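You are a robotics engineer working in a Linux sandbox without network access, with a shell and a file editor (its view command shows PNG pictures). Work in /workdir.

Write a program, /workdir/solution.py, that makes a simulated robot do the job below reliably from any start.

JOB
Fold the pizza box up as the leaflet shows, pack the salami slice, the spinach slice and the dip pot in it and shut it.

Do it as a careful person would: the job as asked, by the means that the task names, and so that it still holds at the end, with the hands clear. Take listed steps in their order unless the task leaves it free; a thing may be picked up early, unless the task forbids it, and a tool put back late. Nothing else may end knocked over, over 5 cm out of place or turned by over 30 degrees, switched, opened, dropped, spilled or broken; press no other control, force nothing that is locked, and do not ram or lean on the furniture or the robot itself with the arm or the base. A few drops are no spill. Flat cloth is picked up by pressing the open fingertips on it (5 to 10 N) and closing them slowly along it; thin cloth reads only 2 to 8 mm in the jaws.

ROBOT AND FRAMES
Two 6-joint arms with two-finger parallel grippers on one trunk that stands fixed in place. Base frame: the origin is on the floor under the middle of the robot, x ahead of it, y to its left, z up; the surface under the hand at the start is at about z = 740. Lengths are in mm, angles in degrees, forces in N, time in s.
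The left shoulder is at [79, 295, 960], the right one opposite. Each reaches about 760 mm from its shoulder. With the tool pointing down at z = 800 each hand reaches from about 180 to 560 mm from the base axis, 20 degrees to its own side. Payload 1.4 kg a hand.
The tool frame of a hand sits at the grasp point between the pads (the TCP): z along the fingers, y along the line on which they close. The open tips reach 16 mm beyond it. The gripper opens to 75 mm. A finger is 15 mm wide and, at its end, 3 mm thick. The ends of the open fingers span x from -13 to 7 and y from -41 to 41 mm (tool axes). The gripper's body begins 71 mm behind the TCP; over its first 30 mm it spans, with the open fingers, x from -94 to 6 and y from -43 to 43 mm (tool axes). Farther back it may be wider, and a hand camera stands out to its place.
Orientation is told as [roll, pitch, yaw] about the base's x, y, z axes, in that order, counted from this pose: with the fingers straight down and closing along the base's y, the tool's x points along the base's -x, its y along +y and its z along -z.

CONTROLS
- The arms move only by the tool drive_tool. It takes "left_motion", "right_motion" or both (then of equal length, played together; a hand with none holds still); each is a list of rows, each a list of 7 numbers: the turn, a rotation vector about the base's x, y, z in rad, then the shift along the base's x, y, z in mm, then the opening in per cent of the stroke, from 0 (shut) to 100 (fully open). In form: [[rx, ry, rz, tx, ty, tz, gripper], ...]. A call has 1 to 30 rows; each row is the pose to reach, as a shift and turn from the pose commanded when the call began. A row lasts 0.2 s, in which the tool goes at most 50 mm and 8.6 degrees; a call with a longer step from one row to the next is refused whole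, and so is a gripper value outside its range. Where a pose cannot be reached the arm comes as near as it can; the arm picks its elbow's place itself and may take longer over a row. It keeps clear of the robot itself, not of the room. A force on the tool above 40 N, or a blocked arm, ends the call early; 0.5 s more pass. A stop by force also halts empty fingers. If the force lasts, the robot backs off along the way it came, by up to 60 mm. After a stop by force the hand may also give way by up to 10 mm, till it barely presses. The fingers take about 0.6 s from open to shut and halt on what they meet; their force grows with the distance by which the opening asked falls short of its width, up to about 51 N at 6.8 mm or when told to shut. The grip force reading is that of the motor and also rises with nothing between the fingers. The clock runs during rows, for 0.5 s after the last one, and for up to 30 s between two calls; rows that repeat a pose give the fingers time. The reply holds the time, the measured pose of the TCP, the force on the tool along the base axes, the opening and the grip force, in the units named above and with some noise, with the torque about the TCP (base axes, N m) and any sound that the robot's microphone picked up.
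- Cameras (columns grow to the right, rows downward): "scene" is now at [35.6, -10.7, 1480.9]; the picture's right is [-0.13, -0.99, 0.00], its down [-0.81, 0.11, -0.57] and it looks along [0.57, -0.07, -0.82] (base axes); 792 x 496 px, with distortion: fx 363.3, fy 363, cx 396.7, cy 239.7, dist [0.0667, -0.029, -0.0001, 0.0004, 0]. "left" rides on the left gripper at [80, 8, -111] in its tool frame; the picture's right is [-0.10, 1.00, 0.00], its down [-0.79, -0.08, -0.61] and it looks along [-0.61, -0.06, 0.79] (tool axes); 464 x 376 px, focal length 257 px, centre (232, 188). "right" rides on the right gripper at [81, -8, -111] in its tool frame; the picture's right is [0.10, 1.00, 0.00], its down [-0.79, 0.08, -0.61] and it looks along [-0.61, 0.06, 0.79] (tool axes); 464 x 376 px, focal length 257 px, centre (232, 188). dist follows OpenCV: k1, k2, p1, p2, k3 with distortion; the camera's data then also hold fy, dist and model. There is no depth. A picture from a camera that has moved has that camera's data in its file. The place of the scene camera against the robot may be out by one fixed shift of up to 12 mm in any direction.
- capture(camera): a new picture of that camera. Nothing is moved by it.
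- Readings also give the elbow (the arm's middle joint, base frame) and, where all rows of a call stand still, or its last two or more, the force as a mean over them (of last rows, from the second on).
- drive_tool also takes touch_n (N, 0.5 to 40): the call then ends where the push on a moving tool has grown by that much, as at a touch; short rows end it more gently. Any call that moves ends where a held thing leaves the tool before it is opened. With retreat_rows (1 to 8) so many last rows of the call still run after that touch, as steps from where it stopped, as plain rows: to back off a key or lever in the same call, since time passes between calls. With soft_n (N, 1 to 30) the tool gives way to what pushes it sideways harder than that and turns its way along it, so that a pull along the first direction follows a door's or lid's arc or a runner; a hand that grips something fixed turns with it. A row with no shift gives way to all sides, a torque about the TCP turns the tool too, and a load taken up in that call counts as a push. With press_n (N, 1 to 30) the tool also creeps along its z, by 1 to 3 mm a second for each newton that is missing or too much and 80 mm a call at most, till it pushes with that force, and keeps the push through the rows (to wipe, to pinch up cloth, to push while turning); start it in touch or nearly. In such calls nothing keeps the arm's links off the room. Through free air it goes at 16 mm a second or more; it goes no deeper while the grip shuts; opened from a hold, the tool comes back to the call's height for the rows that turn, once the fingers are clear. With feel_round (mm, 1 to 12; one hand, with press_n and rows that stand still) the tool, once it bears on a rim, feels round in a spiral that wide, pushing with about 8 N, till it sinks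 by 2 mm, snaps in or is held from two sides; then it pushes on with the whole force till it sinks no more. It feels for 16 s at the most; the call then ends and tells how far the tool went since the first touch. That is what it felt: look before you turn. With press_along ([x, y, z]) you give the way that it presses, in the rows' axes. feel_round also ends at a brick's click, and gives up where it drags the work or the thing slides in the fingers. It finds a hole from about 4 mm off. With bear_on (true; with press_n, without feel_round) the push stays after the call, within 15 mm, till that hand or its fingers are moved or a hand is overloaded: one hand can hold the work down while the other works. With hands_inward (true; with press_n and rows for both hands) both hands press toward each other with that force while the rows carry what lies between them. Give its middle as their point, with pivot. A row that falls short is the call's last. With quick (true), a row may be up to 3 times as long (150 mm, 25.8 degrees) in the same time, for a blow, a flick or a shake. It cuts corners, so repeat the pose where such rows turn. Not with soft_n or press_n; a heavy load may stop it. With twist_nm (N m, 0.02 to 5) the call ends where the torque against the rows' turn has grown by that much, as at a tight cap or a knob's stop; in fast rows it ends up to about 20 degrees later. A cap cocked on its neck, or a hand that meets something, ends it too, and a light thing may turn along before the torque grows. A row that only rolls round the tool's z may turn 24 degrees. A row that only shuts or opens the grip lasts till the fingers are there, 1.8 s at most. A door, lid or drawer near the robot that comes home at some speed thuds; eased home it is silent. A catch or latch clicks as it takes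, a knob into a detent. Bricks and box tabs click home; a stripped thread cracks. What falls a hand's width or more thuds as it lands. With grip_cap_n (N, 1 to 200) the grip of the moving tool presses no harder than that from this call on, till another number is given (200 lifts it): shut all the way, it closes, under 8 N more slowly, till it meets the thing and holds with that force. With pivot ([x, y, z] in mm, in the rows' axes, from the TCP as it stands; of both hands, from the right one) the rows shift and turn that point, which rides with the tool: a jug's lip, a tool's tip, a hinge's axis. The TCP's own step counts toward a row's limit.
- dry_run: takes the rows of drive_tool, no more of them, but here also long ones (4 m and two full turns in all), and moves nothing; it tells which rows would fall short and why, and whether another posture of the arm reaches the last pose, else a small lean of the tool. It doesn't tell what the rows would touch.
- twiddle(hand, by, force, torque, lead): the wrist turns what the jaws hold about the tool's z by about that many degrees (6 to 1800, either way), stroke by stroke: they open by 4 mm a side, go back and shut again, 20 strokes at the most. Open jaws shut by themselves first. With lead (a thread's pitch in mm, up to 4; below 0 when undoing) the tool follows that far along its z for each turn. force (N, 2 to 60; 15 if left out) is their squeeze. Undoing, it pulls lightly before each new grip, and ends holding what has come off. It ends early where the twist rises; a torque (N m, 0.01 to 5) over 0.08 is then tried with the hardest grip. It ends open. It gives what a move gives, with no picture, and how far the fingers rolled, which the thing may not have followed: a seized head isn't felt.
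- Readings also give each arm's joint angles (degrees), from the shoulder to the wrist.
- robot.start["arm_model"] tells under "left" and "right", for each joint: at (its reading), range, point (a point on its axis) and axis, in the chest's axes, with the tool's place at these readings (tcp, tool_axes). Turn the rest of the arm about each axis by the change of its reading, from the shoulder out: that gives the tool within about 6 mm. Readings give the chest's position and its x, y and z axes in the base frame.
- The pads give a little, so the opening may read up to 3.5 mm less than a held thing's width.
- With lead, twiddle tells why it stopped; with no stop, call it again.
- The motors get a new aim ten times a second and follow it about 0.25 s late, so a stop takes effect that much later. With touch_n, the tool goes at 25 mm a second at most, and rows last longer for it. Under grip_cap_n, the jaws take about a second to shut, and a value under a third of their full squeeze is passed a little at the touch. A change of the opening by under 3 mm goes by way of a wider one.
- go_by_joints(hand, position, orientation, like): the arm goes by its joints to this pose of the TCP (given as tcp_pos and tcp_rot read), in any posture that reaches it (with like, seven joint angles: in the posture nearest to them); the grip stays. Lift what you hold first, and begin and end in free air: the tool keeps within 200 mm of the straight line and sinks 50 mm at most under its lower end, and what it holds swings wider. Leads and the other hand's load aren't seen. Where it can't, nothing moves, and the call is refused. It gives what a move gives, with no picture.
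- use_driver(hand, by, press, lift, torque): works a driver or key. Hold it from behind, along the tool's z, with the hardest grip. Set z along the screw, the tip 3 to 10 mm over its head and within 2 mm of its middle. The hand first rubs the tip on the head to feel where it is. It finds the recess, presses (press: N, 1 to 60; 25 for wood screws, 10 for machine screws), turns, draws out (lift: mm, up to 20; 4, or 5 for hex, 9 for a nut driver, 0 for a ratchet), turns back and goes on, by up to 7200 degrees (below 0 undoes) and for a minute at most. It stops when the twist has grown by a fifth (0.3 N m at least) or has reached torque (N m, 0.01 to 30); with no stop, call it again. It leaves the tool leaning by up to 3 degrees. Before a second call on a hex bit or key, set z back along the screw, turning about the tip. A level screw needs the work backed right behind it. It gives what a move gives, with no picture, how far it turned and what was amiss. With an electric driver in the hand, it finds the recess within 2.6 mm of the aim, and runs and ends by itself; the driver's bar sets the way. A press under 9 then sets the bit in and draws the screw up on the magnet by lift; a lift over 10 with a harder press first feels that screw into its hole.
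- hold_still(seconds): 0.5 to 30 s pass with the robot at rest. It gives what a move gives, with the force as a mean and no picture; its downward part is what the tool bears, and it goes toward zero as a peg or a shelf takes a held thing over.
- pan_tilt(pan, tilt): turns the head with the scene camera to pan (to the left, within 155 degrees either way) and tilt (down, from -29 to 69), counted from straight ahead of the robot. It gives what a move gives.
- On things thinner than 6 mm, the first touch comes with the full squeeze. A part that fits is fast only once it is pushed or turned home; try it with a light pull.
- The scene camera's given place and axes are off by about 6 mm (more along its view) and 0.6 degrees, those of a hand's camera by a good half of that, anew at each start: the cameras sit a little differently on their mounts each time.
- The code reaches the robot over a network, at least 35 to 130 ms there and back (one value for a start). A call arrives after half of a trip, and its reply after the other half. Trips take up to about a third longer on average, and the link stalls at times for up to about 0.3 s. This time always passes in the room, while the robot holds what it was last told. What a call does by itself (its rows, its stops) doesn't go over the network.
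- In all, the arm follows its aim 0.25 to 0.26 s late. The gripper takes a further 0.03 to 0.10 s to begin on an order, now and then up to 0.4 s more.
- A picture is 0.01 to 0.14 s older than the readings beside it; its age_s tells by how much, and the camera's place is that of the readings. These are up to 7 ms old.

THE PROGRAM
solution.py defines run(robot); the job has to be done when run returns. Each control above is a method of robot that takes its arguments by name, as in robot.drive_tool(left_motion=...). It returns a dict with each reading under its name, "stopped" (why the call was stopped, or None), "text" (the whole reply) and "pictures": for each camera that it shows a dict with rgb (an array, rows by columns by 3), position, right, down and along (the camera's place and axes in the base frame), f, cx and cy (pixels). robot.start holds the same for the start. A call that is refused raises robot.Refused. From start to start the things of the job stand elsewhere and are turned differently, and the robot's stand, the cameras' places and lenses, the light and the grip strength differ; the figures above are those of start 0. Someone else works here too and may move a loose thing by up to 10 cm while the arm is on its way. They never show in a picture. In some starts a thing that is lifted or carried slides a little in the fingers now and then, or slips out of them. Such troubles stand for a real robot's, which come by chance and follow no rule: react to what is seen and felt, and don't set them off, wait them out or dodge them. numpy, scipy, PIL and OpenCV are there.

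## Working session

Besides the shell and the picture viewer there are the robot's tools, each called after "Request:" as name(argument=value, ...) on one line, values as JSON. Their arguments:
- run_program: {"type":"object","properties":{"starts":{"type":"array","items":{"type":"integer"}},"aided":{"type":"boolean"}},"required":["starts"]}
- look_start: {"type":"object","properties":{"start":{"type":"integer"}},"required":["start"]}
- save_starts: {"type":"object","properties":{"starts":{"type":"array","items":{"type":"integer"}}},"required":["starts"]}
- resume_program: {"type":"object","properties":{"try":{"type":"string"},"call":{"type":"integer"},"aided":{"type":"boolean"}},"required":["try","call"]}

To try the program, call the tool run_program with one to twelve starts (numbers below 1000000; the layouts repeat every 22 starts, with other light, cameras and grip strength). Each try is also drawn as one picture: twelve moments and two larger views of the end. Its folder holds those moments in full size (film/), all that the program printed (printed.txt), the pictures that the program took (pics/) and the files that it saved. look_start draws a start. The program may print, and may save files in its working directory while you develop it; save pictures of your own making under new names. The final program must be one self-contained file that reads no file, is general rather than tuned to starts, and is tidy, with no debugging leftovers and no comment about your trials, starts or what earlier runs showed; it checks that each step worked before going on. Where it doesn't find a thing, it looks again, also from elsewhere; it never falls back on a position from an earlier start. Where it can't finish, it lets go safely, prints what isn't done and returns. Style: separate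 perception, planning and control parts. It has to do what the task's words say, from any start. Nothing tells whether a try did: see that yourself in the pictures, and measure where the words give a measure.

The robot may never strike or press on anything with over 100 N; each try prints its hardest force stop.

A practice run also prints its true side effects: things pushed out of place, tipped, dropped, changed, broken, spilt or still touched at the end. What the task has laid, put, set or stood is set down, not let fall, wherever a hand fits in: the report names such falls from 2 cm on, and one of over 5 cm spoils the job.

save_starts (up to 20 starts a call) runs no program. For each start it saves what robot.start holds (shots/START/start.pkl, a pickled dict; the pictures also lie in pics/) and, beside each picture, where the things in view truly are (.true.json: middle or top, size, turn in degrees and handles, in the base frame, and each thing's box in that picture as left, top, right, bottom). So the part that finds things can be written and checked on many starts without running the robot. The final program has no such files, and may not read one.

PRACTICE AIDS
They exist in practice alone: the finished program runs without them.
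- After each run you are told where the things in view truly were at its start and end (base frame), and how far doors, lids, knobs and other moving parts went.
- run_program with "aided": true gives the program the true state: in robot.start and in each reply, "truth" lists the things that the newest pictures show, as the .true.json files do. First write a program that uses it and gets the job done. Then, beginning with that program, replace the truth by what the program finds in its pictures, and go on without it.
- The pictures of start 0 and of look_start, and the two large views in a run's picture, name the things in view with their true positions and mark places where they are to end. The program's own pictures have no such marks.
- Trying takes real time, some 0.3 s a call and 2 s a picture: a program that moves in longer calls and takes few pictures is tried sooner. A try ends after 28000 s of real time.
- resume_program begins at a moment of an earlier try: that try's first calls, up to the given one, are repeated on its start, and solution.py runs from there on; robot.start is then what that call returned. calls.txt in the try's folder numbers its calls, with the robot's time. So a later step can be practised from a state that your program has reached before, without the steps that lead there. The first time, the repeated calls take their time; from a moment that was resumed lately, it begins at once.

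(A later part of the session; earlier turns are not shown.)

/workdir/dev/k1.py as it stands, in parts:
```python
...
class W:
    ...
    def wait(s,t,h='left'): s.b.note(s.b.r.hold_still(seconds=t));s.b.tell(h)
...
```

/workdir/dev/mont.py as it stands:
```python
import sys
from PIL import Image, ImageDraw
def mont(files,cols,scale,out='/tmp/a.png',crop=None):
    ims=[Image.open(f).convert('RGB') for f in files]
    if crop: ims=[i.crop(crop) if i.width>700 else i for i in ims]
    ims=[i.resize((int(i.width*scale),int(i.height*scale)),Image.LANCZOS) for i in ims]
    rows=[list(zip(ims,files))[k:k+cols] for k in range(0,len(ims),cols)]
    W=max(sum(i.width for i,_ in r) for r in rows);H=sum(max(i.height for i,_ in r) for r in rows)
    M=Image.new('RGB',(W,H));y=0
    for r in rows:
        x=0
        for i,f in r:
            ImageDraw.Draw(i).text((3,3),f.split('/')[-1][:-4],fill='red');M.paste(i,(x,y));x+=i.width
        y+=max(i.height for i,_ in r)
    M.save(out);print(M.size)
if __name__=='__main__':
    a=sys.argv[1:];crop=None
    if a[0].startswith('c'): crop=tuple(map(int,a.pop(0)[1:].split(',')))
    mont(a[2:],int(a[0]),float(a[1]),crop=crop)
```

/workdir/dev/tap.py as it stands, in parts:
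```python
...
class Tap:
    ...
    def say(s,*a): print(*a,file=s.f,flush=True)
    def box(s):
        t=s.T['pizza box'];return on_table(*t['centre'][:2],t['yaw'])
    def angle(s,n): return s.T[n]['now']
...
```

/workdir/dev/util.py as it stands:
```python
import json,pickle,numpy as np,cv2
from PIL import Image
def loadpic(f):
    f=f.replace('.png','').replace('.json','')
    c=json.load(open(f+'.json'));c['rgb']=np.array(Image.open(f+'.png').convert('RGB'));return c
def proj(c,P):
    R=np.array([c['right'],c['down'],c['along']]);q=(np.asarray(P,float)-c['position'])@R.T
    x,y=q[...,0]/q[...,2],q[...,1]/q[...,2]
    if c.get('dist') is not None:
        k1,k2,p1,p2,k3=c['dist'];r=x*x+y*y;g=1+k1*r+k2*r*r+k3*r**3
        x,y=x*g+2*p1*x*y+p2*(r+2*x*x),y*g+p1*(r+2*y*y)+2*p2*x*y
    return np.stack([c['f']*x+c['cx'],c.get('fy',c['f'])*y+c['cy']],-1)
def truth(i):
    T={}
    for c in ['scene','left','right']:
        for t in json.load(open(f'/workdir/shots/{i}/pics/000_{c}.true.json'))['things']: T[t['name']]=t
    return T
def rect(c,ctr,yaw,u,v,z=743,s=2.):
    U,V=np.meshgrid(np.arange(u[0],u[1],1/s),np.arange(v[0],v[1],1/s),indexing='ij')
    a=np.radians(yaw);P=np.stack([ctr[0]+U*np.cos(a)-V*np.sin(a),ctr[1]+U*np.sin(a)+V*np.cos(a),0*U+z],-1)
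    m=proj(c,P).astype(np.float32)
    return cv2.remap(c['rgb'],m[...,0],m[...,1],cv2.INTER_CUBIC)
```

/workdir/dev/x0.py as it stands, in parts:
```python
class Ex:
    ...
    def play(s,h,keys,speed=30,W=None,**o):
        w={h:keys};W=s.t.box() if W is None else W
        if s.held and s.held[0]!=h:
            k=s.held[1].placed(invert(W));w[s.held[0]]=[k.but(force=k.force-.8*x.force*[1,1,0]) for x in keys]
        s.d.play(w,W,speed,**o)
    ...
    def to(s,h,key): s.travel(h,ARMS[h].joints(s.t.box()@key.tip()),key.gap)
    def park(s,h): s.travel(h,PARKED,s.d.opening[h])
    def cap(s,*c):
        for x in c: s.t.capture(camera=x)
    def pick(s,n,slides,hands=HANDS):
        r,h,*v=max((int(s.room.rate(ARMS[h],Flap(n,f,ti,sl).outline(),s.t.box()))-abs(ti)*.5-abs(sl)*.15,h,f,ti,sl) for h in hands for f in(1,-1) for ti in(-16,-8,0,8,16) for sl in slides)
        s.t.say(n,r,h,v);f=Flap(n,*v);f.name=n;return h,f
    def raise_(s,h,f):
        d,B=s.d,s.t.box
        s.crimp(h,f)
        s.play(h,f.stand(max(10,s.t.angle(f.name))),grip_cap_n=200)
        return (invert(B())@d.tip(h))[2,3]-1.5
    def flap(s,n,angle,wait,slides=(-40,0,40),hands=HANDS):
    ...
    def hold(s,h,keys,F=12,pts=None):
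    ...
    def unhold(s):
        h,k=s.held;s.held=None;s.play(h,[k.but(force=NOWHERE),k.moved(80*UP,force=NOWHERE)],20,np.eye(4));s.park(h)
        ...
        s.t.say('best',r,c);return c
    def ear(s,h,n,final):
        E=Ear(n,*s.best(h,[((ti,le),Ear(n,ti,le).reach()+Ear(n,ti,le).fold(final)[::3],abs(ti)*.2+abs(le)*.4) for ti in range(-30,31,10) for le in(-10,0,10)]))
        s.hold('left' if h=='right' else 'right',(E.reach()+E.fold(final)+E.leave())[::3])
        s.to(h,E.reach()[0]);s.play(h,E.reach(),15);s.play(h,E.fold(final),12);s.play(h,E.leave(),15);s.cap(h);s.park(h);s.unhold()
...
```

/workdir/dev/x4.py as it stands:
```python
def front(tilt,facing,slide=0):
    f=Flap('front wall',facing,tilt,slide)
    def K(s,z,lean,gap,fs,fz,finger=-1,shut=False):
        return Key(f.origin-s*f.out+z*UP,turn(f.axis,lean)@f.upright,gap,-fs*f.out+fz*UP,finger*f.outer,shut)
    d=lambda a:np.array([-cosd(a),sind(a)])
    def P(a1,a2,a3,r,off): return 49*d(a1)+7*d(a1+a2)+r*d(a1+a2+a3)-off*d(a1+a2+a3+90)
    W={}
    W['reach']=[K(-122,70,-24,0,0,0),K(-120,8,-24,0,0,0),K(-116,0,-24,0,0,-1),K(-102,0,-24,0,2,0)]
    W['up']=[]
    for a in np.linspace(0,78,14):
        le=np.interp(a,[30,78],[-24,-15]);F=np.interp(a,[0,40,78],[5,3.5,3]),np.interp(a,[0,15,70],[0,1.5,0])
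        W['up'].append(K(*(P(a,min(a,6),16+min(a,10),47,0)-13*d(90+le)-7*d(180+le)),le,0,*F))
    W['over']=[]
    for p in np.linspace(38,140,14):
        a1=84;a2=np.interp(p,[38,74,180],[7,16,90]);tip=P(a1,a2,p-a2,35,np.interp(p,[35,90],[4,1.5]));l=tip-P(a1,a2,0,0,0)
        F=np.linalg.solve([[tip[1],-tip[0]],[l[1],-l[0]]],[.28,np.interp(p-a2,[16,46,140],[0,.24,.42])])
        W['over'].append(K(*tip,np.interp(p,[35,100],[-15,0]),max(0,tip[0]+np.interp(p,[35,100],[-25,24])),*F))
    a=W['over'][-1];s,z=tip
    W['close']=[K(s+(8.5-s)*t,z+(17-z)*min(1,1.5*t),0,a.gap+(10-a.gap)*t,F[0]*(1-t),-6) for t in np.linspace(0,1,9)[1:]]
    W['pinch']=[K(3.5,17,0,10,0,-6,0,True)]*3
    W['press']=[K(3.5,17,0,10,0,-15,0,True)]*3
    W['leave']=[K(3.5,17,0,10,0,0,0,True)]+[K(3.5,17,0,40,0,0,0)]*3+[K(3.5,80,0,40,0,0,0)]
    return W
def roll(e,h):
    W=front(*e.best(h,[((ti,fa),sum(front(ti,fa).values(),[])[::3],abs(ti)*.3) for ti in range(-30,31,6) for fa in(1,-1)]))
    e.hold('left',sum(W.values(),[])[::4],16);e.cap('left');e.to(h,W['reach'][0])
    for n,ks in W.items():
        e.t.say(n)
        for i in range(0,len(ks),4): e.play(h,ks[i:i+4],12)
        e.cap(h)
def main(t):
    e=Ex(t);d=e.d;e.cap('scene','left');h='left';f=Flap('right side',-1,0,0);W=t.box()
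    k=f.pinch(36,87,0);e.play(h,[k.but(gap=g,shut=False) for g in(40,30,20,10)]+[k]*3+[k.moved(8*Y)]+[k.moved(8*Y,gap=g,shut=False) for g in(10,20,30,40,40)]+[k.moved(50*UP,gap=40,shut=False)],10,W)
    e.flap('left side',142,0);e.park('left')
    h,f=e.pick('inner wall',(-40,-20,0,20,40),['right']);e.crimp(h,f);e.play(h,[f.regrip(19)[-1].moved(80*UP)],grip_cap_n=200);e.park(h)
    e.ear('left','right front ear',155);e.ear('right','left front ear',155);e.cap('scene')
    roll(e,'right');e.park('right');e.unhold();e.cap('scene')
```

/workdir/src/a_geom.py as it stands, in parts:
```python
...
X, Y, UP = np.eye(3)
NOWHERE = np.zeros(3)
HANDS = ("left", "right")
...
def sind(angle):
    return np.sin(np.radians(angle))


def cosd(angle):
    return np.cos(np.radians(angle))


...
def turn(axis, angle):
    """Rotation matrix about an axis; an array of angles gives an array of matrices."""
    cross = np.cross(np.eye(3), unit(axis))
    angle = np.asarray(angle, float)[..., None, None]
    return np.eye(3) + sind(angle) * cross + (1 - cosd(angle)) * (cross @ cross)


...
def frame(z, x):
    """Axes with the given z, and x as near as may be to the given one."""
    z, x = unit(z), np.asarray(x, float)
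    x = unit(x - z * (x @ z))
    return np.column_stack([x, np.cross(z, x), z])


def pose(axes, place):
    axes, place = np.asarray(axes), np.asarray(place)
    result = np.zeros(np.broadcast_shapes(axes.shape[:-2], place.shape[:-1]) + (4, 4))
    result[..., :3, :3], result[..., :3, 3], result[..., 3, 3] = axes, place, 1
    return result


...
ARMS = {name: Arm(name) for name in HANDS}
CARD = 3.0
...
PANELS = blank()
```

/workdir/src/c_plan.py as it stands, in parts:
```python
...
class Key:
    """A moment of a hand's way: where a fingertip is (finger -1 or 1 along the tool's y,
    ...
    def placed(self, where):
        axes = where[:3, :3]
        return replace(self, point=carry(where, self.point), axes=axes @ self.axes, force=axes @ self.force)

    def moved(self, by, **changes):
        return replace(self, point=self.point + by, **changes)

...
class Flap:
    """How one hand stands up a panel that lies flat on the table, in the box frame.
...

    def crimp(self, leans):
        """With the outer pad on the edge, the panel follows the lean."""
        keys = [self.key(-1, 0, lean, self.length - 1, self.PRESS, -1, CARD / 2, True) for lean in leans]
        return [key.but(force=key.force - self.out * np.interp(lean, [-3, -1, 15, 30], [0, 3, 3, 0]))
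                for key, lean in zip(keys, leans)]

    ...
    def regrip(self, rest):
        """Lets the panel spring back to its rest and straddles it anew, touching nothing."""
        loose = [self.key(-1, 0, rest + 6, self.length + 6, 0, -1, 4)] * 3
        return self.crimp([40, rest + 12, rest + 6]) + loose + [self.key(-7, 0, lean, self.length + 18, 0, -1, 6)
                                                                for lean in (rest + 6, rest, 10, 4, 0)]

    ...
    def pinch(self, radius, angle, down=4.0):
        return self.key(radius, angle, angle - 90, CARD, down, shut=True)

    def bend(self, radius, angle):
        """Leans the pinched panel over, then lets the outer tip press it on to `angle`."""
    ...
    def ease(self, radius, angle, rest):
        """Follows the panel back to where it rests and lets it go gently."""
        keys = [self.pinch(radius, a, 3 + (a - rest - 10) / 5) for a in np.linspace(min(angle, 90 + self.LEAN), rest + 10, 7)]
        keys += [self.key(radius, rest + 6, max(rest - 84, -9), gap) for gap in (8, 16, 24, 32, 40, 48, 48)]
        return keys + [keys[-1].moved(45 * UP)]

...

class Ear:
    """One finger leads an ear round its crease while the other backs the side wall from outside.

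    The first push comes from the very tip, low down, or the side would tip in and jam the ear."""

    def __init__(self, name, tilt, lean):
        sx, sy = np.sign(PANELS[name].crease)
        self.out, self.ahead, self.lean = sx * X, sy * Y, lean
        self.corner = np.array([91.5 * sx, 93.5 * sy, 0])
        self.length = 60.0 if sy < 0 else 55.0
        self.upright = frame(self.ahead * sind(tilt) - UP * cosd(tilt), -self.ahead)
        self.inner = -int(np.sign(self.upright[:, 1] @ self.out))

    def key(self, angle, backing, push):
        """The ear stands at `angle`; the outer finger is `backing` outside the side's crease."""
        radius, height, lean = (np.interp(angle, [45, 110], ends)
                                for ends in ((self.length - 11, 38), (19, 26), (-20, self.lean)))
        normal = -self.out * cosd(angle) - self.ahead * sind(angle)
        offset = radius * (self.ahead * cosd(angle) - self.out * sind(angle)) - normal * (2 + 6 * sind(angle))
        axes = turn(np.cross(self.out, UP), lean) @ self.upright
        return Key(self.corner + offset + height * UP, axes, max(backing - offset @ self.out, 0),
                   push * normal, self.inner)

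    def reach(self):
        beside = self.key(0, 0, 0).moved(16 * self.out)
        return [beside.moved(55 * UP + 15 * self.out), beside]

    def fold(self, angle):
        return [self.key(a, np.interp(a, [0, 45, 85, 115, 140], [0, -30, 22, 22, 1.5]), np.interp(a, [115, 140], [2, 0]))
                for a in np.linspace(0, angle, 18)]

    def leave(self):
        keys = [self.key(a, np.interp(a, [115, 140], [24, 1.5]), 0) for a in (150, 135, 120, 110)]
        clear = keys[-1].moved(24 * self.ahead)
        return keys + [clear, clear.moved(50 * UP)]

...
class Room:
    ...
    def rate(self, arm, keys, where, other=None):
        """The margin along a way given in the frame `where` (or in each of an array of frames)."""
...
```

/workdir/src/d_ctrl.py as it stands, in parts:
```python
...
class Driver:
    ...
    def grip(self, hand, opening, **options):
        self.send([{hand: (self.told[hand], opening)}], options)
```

View /tmp/a.png

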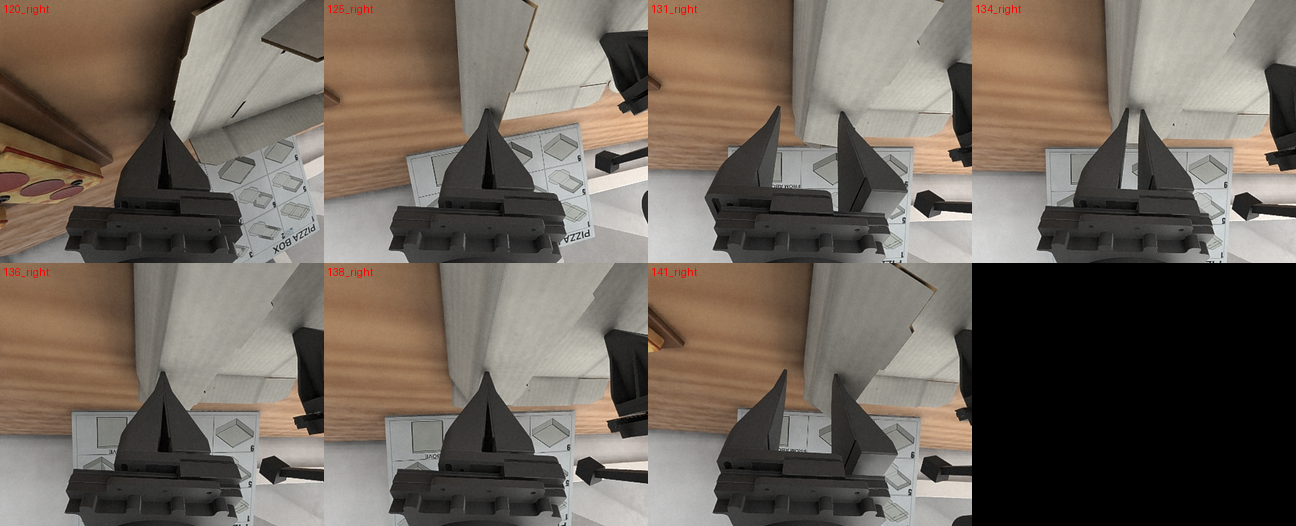

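```bash
cd /workdir; python3 - <<'E'
s=open('src/c_plan.py').read()
a=s.index("class Ear:");b=s.index("BEAM =")
s=s[:a]+'''class Ear:
    """The hand pinches an ear from above and turns about its crease, which keeps the side wall steady."""

    RADIUS, HEIGHT, SIDE = 33.0, 29.0, 84.0

    def __init__(self, name, facing, tilt):
        sx, sy = np.sign(PANELS[name].crease)
        self.root = pose(turn(Y, sx * (90 - self.SIDE)), [91.5 * sx, 93.5 * sy, CARD / 2])
        self.sense, self.ahead = sx * sy, sy * Y
        self.upright = frame(self.ahead * sind(tilt) - UP * cosd(tilt), facing * self.ahead)
        self.radius = self.RADIUS + 4 * facing

    def key(self, angle, gap=None):
        key = Key(self.radius * self.ahead + self.HEIGHT * UP, self.upright, gap or CARD, shut=gap is None)
        return key.placed(self.root @ pose(turn(UP, self.sense * angle), NOWHERE))

    def reach(self, angle):
        return [self.key(angle, 36).moved(50 * UP), *(self.key(angle, gap) for gap in (36, 36, 24, 12))]

    def fold(self, first, last):
        return [self.key(angle) for angle in np.linspace(first, last, int(abs(last - first) / 7) + 2)]

    def leave(self, angle):
        keys = [self.key(angle, gap) for gap in (8, 16, 24, 32, 32)]
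        return keys + [keys[-1].moved(50 * UP)]


'''+s[b:]
open('src/c_plan.py','w').write(s)
s=open('dev/x0.py').read()
a=s.index("    def ear(");b=s.index("    def crimp")
s=s[:a]+'''    def wait(s,x): s.d.reply=s.t.hold_still(seconds=x)
    def ear(s,n,final,hands=HANDS,wait=8):
        way=lambda E:E.reach(0)[:1]+E.fold(0,final)[::4]+[E.key(final)]
        r,h,fa,ti=max((min(12,int(s.room.rate(ARMS[h],way(Ear(n,fa,ti)),s.t.box())))-abs(ti)*.2,h,fa,ti) for h in hands for fa in(1,-1) for ti in range(-30,31,10))
        s.t.say(n,r,h,fa,ti);E=Ear(n,fa,ti);a=s.t.angle(n) if n in s.t.T else 0
        s.hold('left' if h=='right' else 'right',way(E))
        s.to(h,E.reach(a)[0]);s.cap(h);s.play(h,E.reach(a),15);s.d.grip(h,0,grip_cap_n=200);s.play(h,E.fold(a,final));s.wait(wait)
        s.play(h,E.fold(final,final*.6+4)+E.leave(final*.6),15);s.cap(h);s.park(h);s.unhold()
'''+s[b:]
s=s.replace("grip_cap_n=200)\n        return","grip_cap_n=200);d.grip(h,0)\n        return")
open('dev/x0.py','w').write(s)
s=open('dev/x4.py').read()
s=s.replace("p-a2,35,","p-a2,37,").replace("16+min(a,10),47,0)-13*d(90+le)","16+min(a,14),47,0)-11*d(90+le)").replace("range(0,len(ks),4): e.play(h,ks[i:i+4],12)","range(0,len(ks),7): e.play(h,ks[i:i+7],12)")
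s=s[:s.index("def main")]+'''def main(t):
    e=Ex(t);d=e.d;e.cap('scene','left');h='left';f=Flap('left side',1,0,0);r=35;a=71
    e.play(h,[f.key(r,a,-9,g) for g in(50,50,40,30,20,12,6)],12);d.grip(h,0);W=t.box()
    e.play(h,[f.pinch(r,88,3)]+f.bend(r,142)+[f.pinch(r,142,16)],W=W);e.wait(15);k=f.ease(r,142,83)
    e.play(h,k[:7],W=W);e.play(h,[k[6].moved(55*Y-10*X,force=NOWHERE)]*2+[x.moved(55*Y-10*X) for x in k[7:]],10,W);e.park('left')
    h,f=e.pick('inner wall',(-40,-20,0,20,40),['right']);e.crimp(h,f);e.play(h,[f.regrip(19)[-1].moved(80*UP)],grip_cap_n=200);e.park(h)
    e.ear('right front ear',145);e.ear('left front ear',145);e.cap('scene')
    roll(e,'right');e.park('right');e.unhold();e.cap('scene')
'''
open('dev/x4.py','w').write(s)
E
dev/mk x0 x4; python3 dev/mock.py 38 14
```

```text
28 UNREACHABLE right -18.05716850530783
30 UNREACHABLE right -2.1770725835885827
34 UNREACHABLE right -1.8949132513884734
36 UNREACHABLE right -0.08838684604339164
inner wall 11.0 right [1, 16, 0]
 right front ear -38.0 right 1 0
 hold 13 [ 0. 70.  3.] 10.0
 left front ear 12.0 right -1 0
 hold 13 [50. 70.  3.] 20.0
 best 4.800000000000001 (24, 1)
 hold 15 [ 0. 70.  3.] 10.0
 reach
 up
 over
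 close
 pinch
 press
 leave
 mock done
```

Request:
resume_program(try="038_start2", call=52, aided=true)

```text
start 2: the program ran to its end; ended at 221 s after 22 calls; force stops 0; side effects: pizza box is still touched; picture: runs/039_start2/film.png
truly, at the start (base frame, mm): pizza box middle [393.0, 113.0, 741.0], turned 47.0 degrees; salami slice middle [577.0, -106.0, 760.0], turned -117.0 degrees; pizza box inside top [391.0, 114.0, 743.0], turned 47.0 degrees; spinach slice middle [655.0, -151.0, 760.0], turned -123.0 degrees; dip pot middle [734.0, -191.0, 762.0], turned -110.0 degrees; pizza box left front ear middle [402.0, -56.0, 741.0], turned to -0.0 degrees (shut 90.0, open 0.0); pizza box left back ear middle [225.0, 111.0, 741.0], turned to 0.0 degrees (shut 90.0, open 0.0); pizza box left side middle [313.0, 28.0, 741.0], turned to 0.0 degrees (shut 90.0, open 0.0); pizza box back wall middle [304.0, 196.0, 741.0], turned to -0.0 degrees (shut 90.0, open 0.0); pizza box left lid wing middle [144.0, 200.0, 741.0], turned to 0.0 degrees (shut 90.0, open 0.0); pizza box inner wall middle [521.0, -8.0, 741.0], turned to 0.0 degrees (shut 90.0, open 0.0); pizza box wall top middle [501.0, 10.0, 741.0], turned to -0.0 degrees (shut 90.0, open 0.0); pizza box front wall middle [481.0, 30.0, 741.0], turned to -0.0 degrees (shut 90.0, open 0.0); pizza box lid middle [220.0, 275.0, 741.0], turned to 0.0 degrees (shut 90.0, open 0.0); pizza box right back ear middle [384.0, 280.0, 741.0], turned to 0.0 degrees (shut 90.0, open 0.0); pizza box right side middle [472.0, 197.0, 741.0], turned to 0.0 degrees (shut 90.0, open 0.0)
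truly, at the end (base frame, mm): pizza box middle [306.0, 125.0, 741.0], turned 48.0 degrees; salami slice middle [577.0, -106.0, 760.0], turned -117.0 degrees; pizza box inside top [305.0, 126.0, 743.0], turned 48.0 degrees; spinach slice middle [655.0, -151.0, 760.0], turned -123.0 degrees; dip pot middle [734.0, -191.0, 762.0], turned -110.0 degrees; pizza box right back ear middle [281.0, 277.0, 766.0], turned to -5.1 degrees (shut 90.0, open 0.0); pizza box back wall middle [216.0, 206.0, 741.0], turned to 0.1 degrees (shut 90.0, open 0.0); pizza box right side middle [369.0, 195.0, 766.0], turned to 84.6 degrees (shut 90.0, open 0.0); pizza box left back ear middle [153.0, 135.0, 766.0], turned to -0.8 degrees (shut 90.0, open 0.0); pizza box left side middle [244.0, 55.0, 766.0], turned to 84.1 degrees (shut 90.0, open 0.0); pizza box lid middle [130.0, 283.0, 742.0], turned to -0.0 degrees (shut 90.0, open 0.0); pizza box right lid wing middle [198.0, 364.0, 742.0], turned to 0.6 degrees (shut 90.0, open 0.0); pizza box right front ear middle [462.0, 115.0, 766.0], turned to -4.6 degrees (shut 90.0, open 0.0); pizza box front wall middle [397.0, 44.0, 742.0], turned to 0.1 degrees (shut 90.0, open 0.0); pizza box wall top middle [417.0, 25.0, 742.0], turned to -0.8 degrees (shut 90.0, open 0.0); pizza box left front ear middle [335.0, -27.0, 766.0], turned to -0.7 degrees (shut 90.0, open 0.0)
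truly, parts that move: pizza box left front ear turns from 90 (shut) to 0 (open) degrees: -0 at the start, -10.8 to 0.2 on the way, -0.7 at the end; pizza box left back ear turns from 90 (shut) to 0 (open) degrees: 0 at the start, -11 to 0.4 on the way, -0.8 at the end; pizza box left side turns from 90 (shut) to 0 (open) degrees: 0 at the start, 0 to 141.2 on the way, 84.1 at the end; pizza box back wall turns from 90 (shut) to 0 (open) degrees: -0 at the start, -0.1 to 0.1 on the way, 0.1 at the end; pizza box left lid wing turns from 90 (shut) to 0 (open) degrees: 0 at the start, 0 to 0.1 on the way, 0.1 at the end; pizza box inner wall turns from 90 (shut) to 0 (open) degrees: 0 at the start, 0 to 46.9 on the way, 14.7 at the end; pizza box wall top turns from 90 (shut) to 0 (open) degrees: -0 at the start, -0.8 to 4.5 on the way, -0.8 at the end; pizza box front wall turns from 90 (shut) to 0 (open) degrees: -0 at the start, -0.3 to 0.6 on the way, 0.1 at the end
```

```bash
cd /workdir; dev/lg | sed -E 's/ l g0[^r]* r g/ r g/' | grep -E '=|^[a-zA-Z]|click'; python3 dev/mont.py 4 .7 $(ls runs/039*/pics/*right.png|tail -7)
```

```text
0 pb=358,99,48 ls=71 rs=85 rfe=-5
1 rbe=-5
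3 l g5/0 F0,1,0 @-103,1,38 pb=358,98,48 ls=70
4 l g2/51 F1,4,1 @-97,0,40 pb=355,96,48 ls=79
5 l g2/51 F1,1,16 @-60,-1,24 pb=354,96,48 ls=140 lfe=-5 lbe=-5
6 ls=141 lfe=-11 lbe=-11
7 l g2/51 F1,-4,4 @-90,-1,40 ls=92 lfe=0 lbe=0
8 l g48/0 F1,-1,-1 @-92,5,82 pb=310,121,48 ls=84
inner wall 14.0 right [1, 8, 0]
14 r g47/14 F2,-3,18 @0,-175,5 iw=4
15 r g43/19 F-4,-3,18 @0,-175,6 iw=8
16 r g37/22 F-4,-1,20 @0,-167,25 wt=4 iw=47
17 r g66/0 F-6,1,1 @-1,-185,9 pb=306,125,48 wt=0 iw=15
right front ear -32.0 right 1 0
hold 13 [50. 70.  3.] 20.0
TROUBLE a move ended early: out of reachls: cannot access 'runs/039*/pics/*right.png': No such file or directory
Traceback (most recent call last):
  File "/workdir/dev/mont.py", line 19, in <module>
    mont(a[2:],int(a[0]),float(a[1]),crop=crop)
    ~~~~^^^^^^^^^^^^^^^^^^^^^^^^^^^^^^^^^^^^^^^
  File "/workdir/dev/mont.py", line 8, in mont
    W=max(sum(i.width for i,_ in r) for r in rows);H=sum(max(i.height for i,_ in r) for r in rows)
ValueError: max() iterable argument is empty
```

View /tmp/a.png

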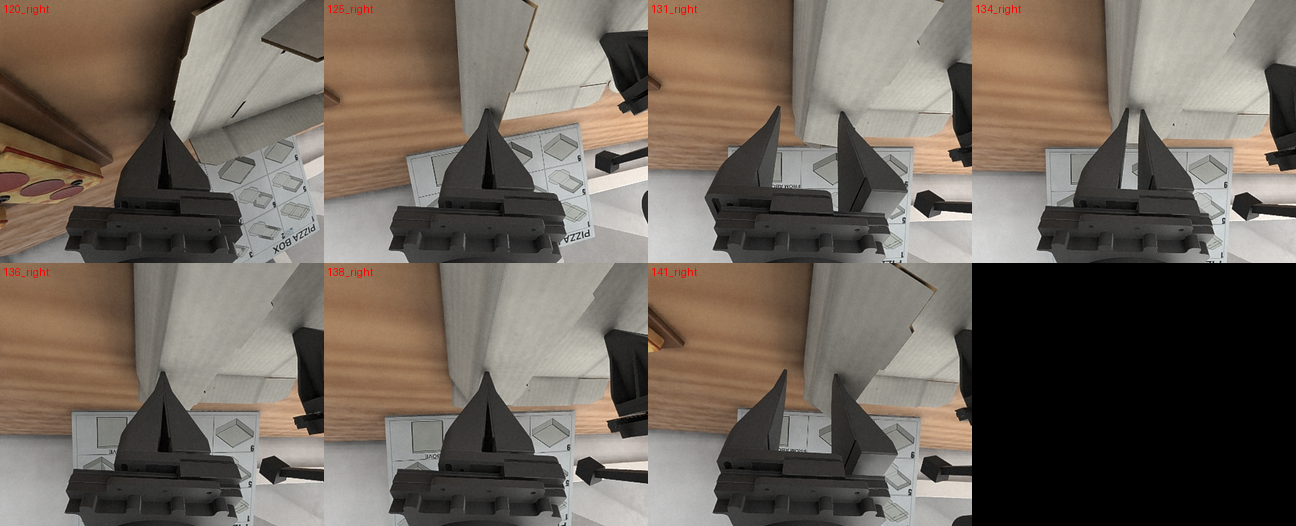

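```bash
cd /workdir; python3 - <<'E'
s=open('dev/x0.py').read()
a=s.index("    def ear(");b=s.index("    def crimp")
s=s[:a]+'''    def ear(s,n,final,hands=HANDS,wait=8):
        way=lambda E,a,b:E.reach(a)[:1]+E.fold(a,b)[::4]+[E.key(b)]
        def stroke(h,a,b): return max((min(12,int(s.room.rate(ARMS[h],way(Ear(n,fa,ti),a,b),s.t.box())))-abs(ti)*.2,fa,ti,a,b) for fa in(1,-1) for ti in range(-30,31,10))
        C=[(h,[stroke(h,0,final)]) for h in hands]+[(h,[stroke(h,0,m),stroke(h,.6*m+10,final)]) for h in hands for m in(60,70,80,90,105,120)]
        h,S=max(C,key=lambda c:min(x[0] for x in c[1])-2*len(c[1]));s.t.say(n,h,S)
        s.hold('left' if h=='right' else 'right',sum((way(Ear(n,fa,ti),a,b) for _,fa,ti,a,b in S),[]))
        for _,fa,ti,a,b in S:
            E=Ear(n,fa,ti);s.to(h,E.reach(a)[0]);s.cap(h);s.play(h,E.reach(a),15);s.d.grip(h,0,grip_cap_n=200);s.play(h,E.fold(a,b));s.wait(wait)
            s.play(h,E.fold(b,b*.6+4)+E.leave(b*.6),15)
        s.cap(h);s.park(h);s.unhold()
'''+s[b:]
open('dev/x0.py','w').write(s)
s=open('dev/x4.py').read()
s=s[:s.index("def main")]+'''def main(t):
    e=Ex(t);d=e.d;e.cap('scene','left')
    e.ear('right front ear',142);e.ear('left front ear',142);e.cap('scene')
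    roll(e,'right');e.park('right');e.unhold();e.cap('scene')
'''
open('dev/x4.py','w').write(s)
E
dev/lg | sed -n '18,24p'; dev/mk x0 x4; python3 dev/mock.py 39 19
```

```text
16 r g37/22 F-4,-1,20 @0,-167,25 wt=4 iw=47
17 r g66/0 F-6,1,1 @-1,-185,9 pb=306,125,48 wt=0 iw=15
18 r g66/0 F-5,1,-1 @-2,-182,83
19 r g66/0 F1,-3,3 @-315,-290,325
right front ear -32.0 right 1 0
hold 13 [50. 70.  3.] 20.0
20 l g0/39 F0,0,1 @48,71,87
right front ear left [(12.0, -1, 0, 0, 70), (12.0, 1, 0, 52.0, 142)]
 hold 11 [50. 70.  3.] 20.0
 left front ear right [(12.0, -1, 0, 0, 142)]
 hold 12 [50. 70.  3.] 20.0
 best 8.4 (12, 1)
 hold 13 [ 0. 70.  3.] 20.0
 reach
 up
 over
 close
 pinch
 press
 leave
 mock done
```

Request:
resume_program(try="039_start2", call=71, aided=true)

```text
start 2: the program ran to its end; ended at 375 s after 61 calls; force stops 0; side effects: none; picture: runs/040_start2/film.png
truly, at the start (base frame, mm): pizza box middle [393.0, 113.0, 741.0], turned 47.0 degrees; salami slice middle [577.0, -106.0, 760.0], turned -117.0 degrees; pizza box inside top [391.0, 114.0, 743.0], turned 47.0 degrees; spinach slice middle [655.0, -151.0, 760.0], turned -123.0 degrees; dip pot middle [734.0, -191.0, 762.0], turned -110.0 degrees; pizza box left front ear middle [402.0, -56.0, 741.0], turned to -0.0 degrees (shut 90.0, open 0.0); pizza box left back ear middle [225.0, 111.0, 741.0], turned to 0.0 degrees (shut 90.0, open 0.0); pizza box left side middle [313.0, 28.0, 741.0], turned to 0.0 degrees (shut 90.0, open 0.0); pizza box back wall middle [304.0, 196.0, 741.0], turned to -0.0 degrees (shut 90.0, open 0.0); pizza box left lid wing middle [144.0, 200.0, 741.0], turned to 0.0 degrees (shut 90.0, open 0.0); pizza box inner wall middle [521.0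, -8.0, 741.0], turned to 0.0 degrees (shut 90.0, open 0.0); pizza box wall top middle [501.0, 10.0, 741.0], turned to -0.0 degrees (shut 90.0, open 0.0); pizza box front wall middle [481.0, 30.0, 741.0], turned to -0.0 degrees (shut 90.0, open 0.0); pizza box lid middle [220.0, 275.0, 741.0], turned to 0.0 degrees (shut 90.0, open 0.0); pizza box right back ear middle [384.0, 280.0, 741.0], turned to 0.0 degrees (shut 90.0, open 0.0); pizza box right side middle [472.0, 197.0, 741.0], turned to 0.0 degrees (shut 90.0, open 0.0)
truly, at the end (base frame, mm): pizza box middle [305.0, 125.0, 741.0], turned 48.0 degrees; salami slice middle [577.0, -106.0, 760.0], turned -117.0 degrees; pizza box inside top [304.0, 126.0, 743.0], turned 48.0 degrees; spinach slice middle [655.0, -151.0, 760.0], turned -123.0 degrees; dip pot middle [734.0, -191.0, 762.0], turned -110.0 degrees; pizza box right back ear middle [281.0, 277.0, 766.0], turned to -5.0 degrees (shut 90.0, open 0.0); pizza box right side middle [368.0, 194.0, 766.0], turned to 85.4 degrees (shut 90.0, open 0.0); pizza box right lid wing middle [199.0, 365.0, 742.0], turned to 0.5 degrees (shut 90.0, open 0.0); pizza box back wall middle [215.0, 207.0, 742.0], turned to 0.1 degrees (shut 90.0, open 0.0); pizza box lid middle [130.0, 285.0, 742.0], turned to -0.1 degrees (shut 90.0, open 0.0); pizza box left back ear middle [152.0, 136.0, 766.0], turned to -0.7 degrees (shut 90.0, open 0.0); pizza box leaflet middle [605.0, 340.0, 873.0], turned -40.0 degrees; pizza box right front ear middle [458.0, 111.0, 766.0], turned to 0.6 degrees (shut 90.0, open 0.0); pizza box left side middle [241.0, 55.0, 766.0], turned to 83.2 degrees (shut 90.0, open 0.0); pizza box left front ear middle [332.0, 11.0, 769.0], turned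 to 83.3 degrees (shut 90.0, open 0.0); pizza box front wall middle [394.0, 43.0, 742.0], turned to 0.6 degrees (shut 90.0, open 0.0)
truly, parts that move: pizza box left front ear turns from 90 (shut) to 0 (open) degrees: -0 at the start, -10.8 to 140.9 on the way, 83.3 at the end; pizza box left back ear turns from 90 (shut) to 0 (open) degrees: 0 at the start, -11 to 0 on the way, -0.7 at the end; pizza box left side turns from 90 (shut) to 0 (open) degrees: 0 at the start, 0 to 141.2 on the way, 83.2 at the end; pizza box back wall turns from 90 (shut) to 0 (open) degrees: -0 at the start, -0.1 to 2.5 on the way, 0.1 at the end; pizza box left lid wing turns from 90 (shut) to 0 (open) degrees: 0 at the start, 0 to 0.1 on the way, 0.1 at the end; pizza box inner wall turns from 90 (shut) to 0 (open) degrees: 0 at the start, 0 to 61.6 on the way, 31.9 at the end; pizza box wall top turns from 90 (shut) to 0 (open) degrees: -0 at the start, -0.8 to 17.3 on the way, 1.6 at the end; pizza box front wall turns from 90 (shut) to 0 (open) degrees: -0 at the start, -0.5 to 2.3 on the way, 0.6 at the end
```

```bash
cd /workdir; dev/lg | sed -E 's/ l g0[^r]* r g/ r g/' | grep -E '=|^[a-zA-Z]|click'; python3 dev/mont.py 4 .7 $(ls runs/040*/pics/*right.png|tail -7)
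```

```text
0 pb=306,125,48 rbe=-5 rs=85 rfe=-5 ls=84
right front ear left [(12.0, -1, 0, 0, 70), (12.0, 1, 0, 52.0, 142)]
hold 11 [50. 70.  3.] 20.0
5 l g36/0 F-2,5,1 @96,-122,82 iw=15 the left upper arm leant on something, up to 9 N
7 l g12/0 F-3,9,3 @98,-132,53 r g0/36 F-2,2,27 @50,71,9 pb=307,125,48 the left upper arm leant on something, up to 23 N
9 r g0/36 F0,0,15 @50,71,10 rs=101 rfe=11 the left upper arm leant on something, up to 27 N
11 l g32/0 F1,-2,-2 @78,-115,77 r g0/36 F0,1,14 @50,71,10 rs=86 rfe=0
14 l g12/0 F0,0,0 @66,-118,34 r g0/36 F0,1,13 @50,71,10 rs=85
left front ear right [(12.0, -1, 0, 0, 142)]
hold 12 [50. 70.  3.] 20.0
27 r g12/0 F-1,0,0 @-93,-122,34 lfe=2
28 r g2/51 F0,0,2 @-97,-122,33 ls=86 lfe=0
29 r g2/51 F5,1,0 @-76,-69,37 ls=85 lfe=141
31 r g32/0 F1,-1,-1 @-66,-95,82 ls=84 lfe=83
best 8.4 (12, 1)
hold 14 [50. 70.  3.] 20.0
reach
41 r g0/39 F-9,1,1 @2,-199,7 pb=306,125,48 iw=16
up
43 r g0/39 F5,-4,-2 @2,-160,61 pb=306,125,48/2 bw=2 ls=83 fw=2 wt=17 iw=62
44 r g0/39 F5,-1,0 @-1,-75,88 pb=305,125,48 bw=0 fw=0 wt=2 iw=32
over
close
pinch
press
leave
(1296, 526)
```

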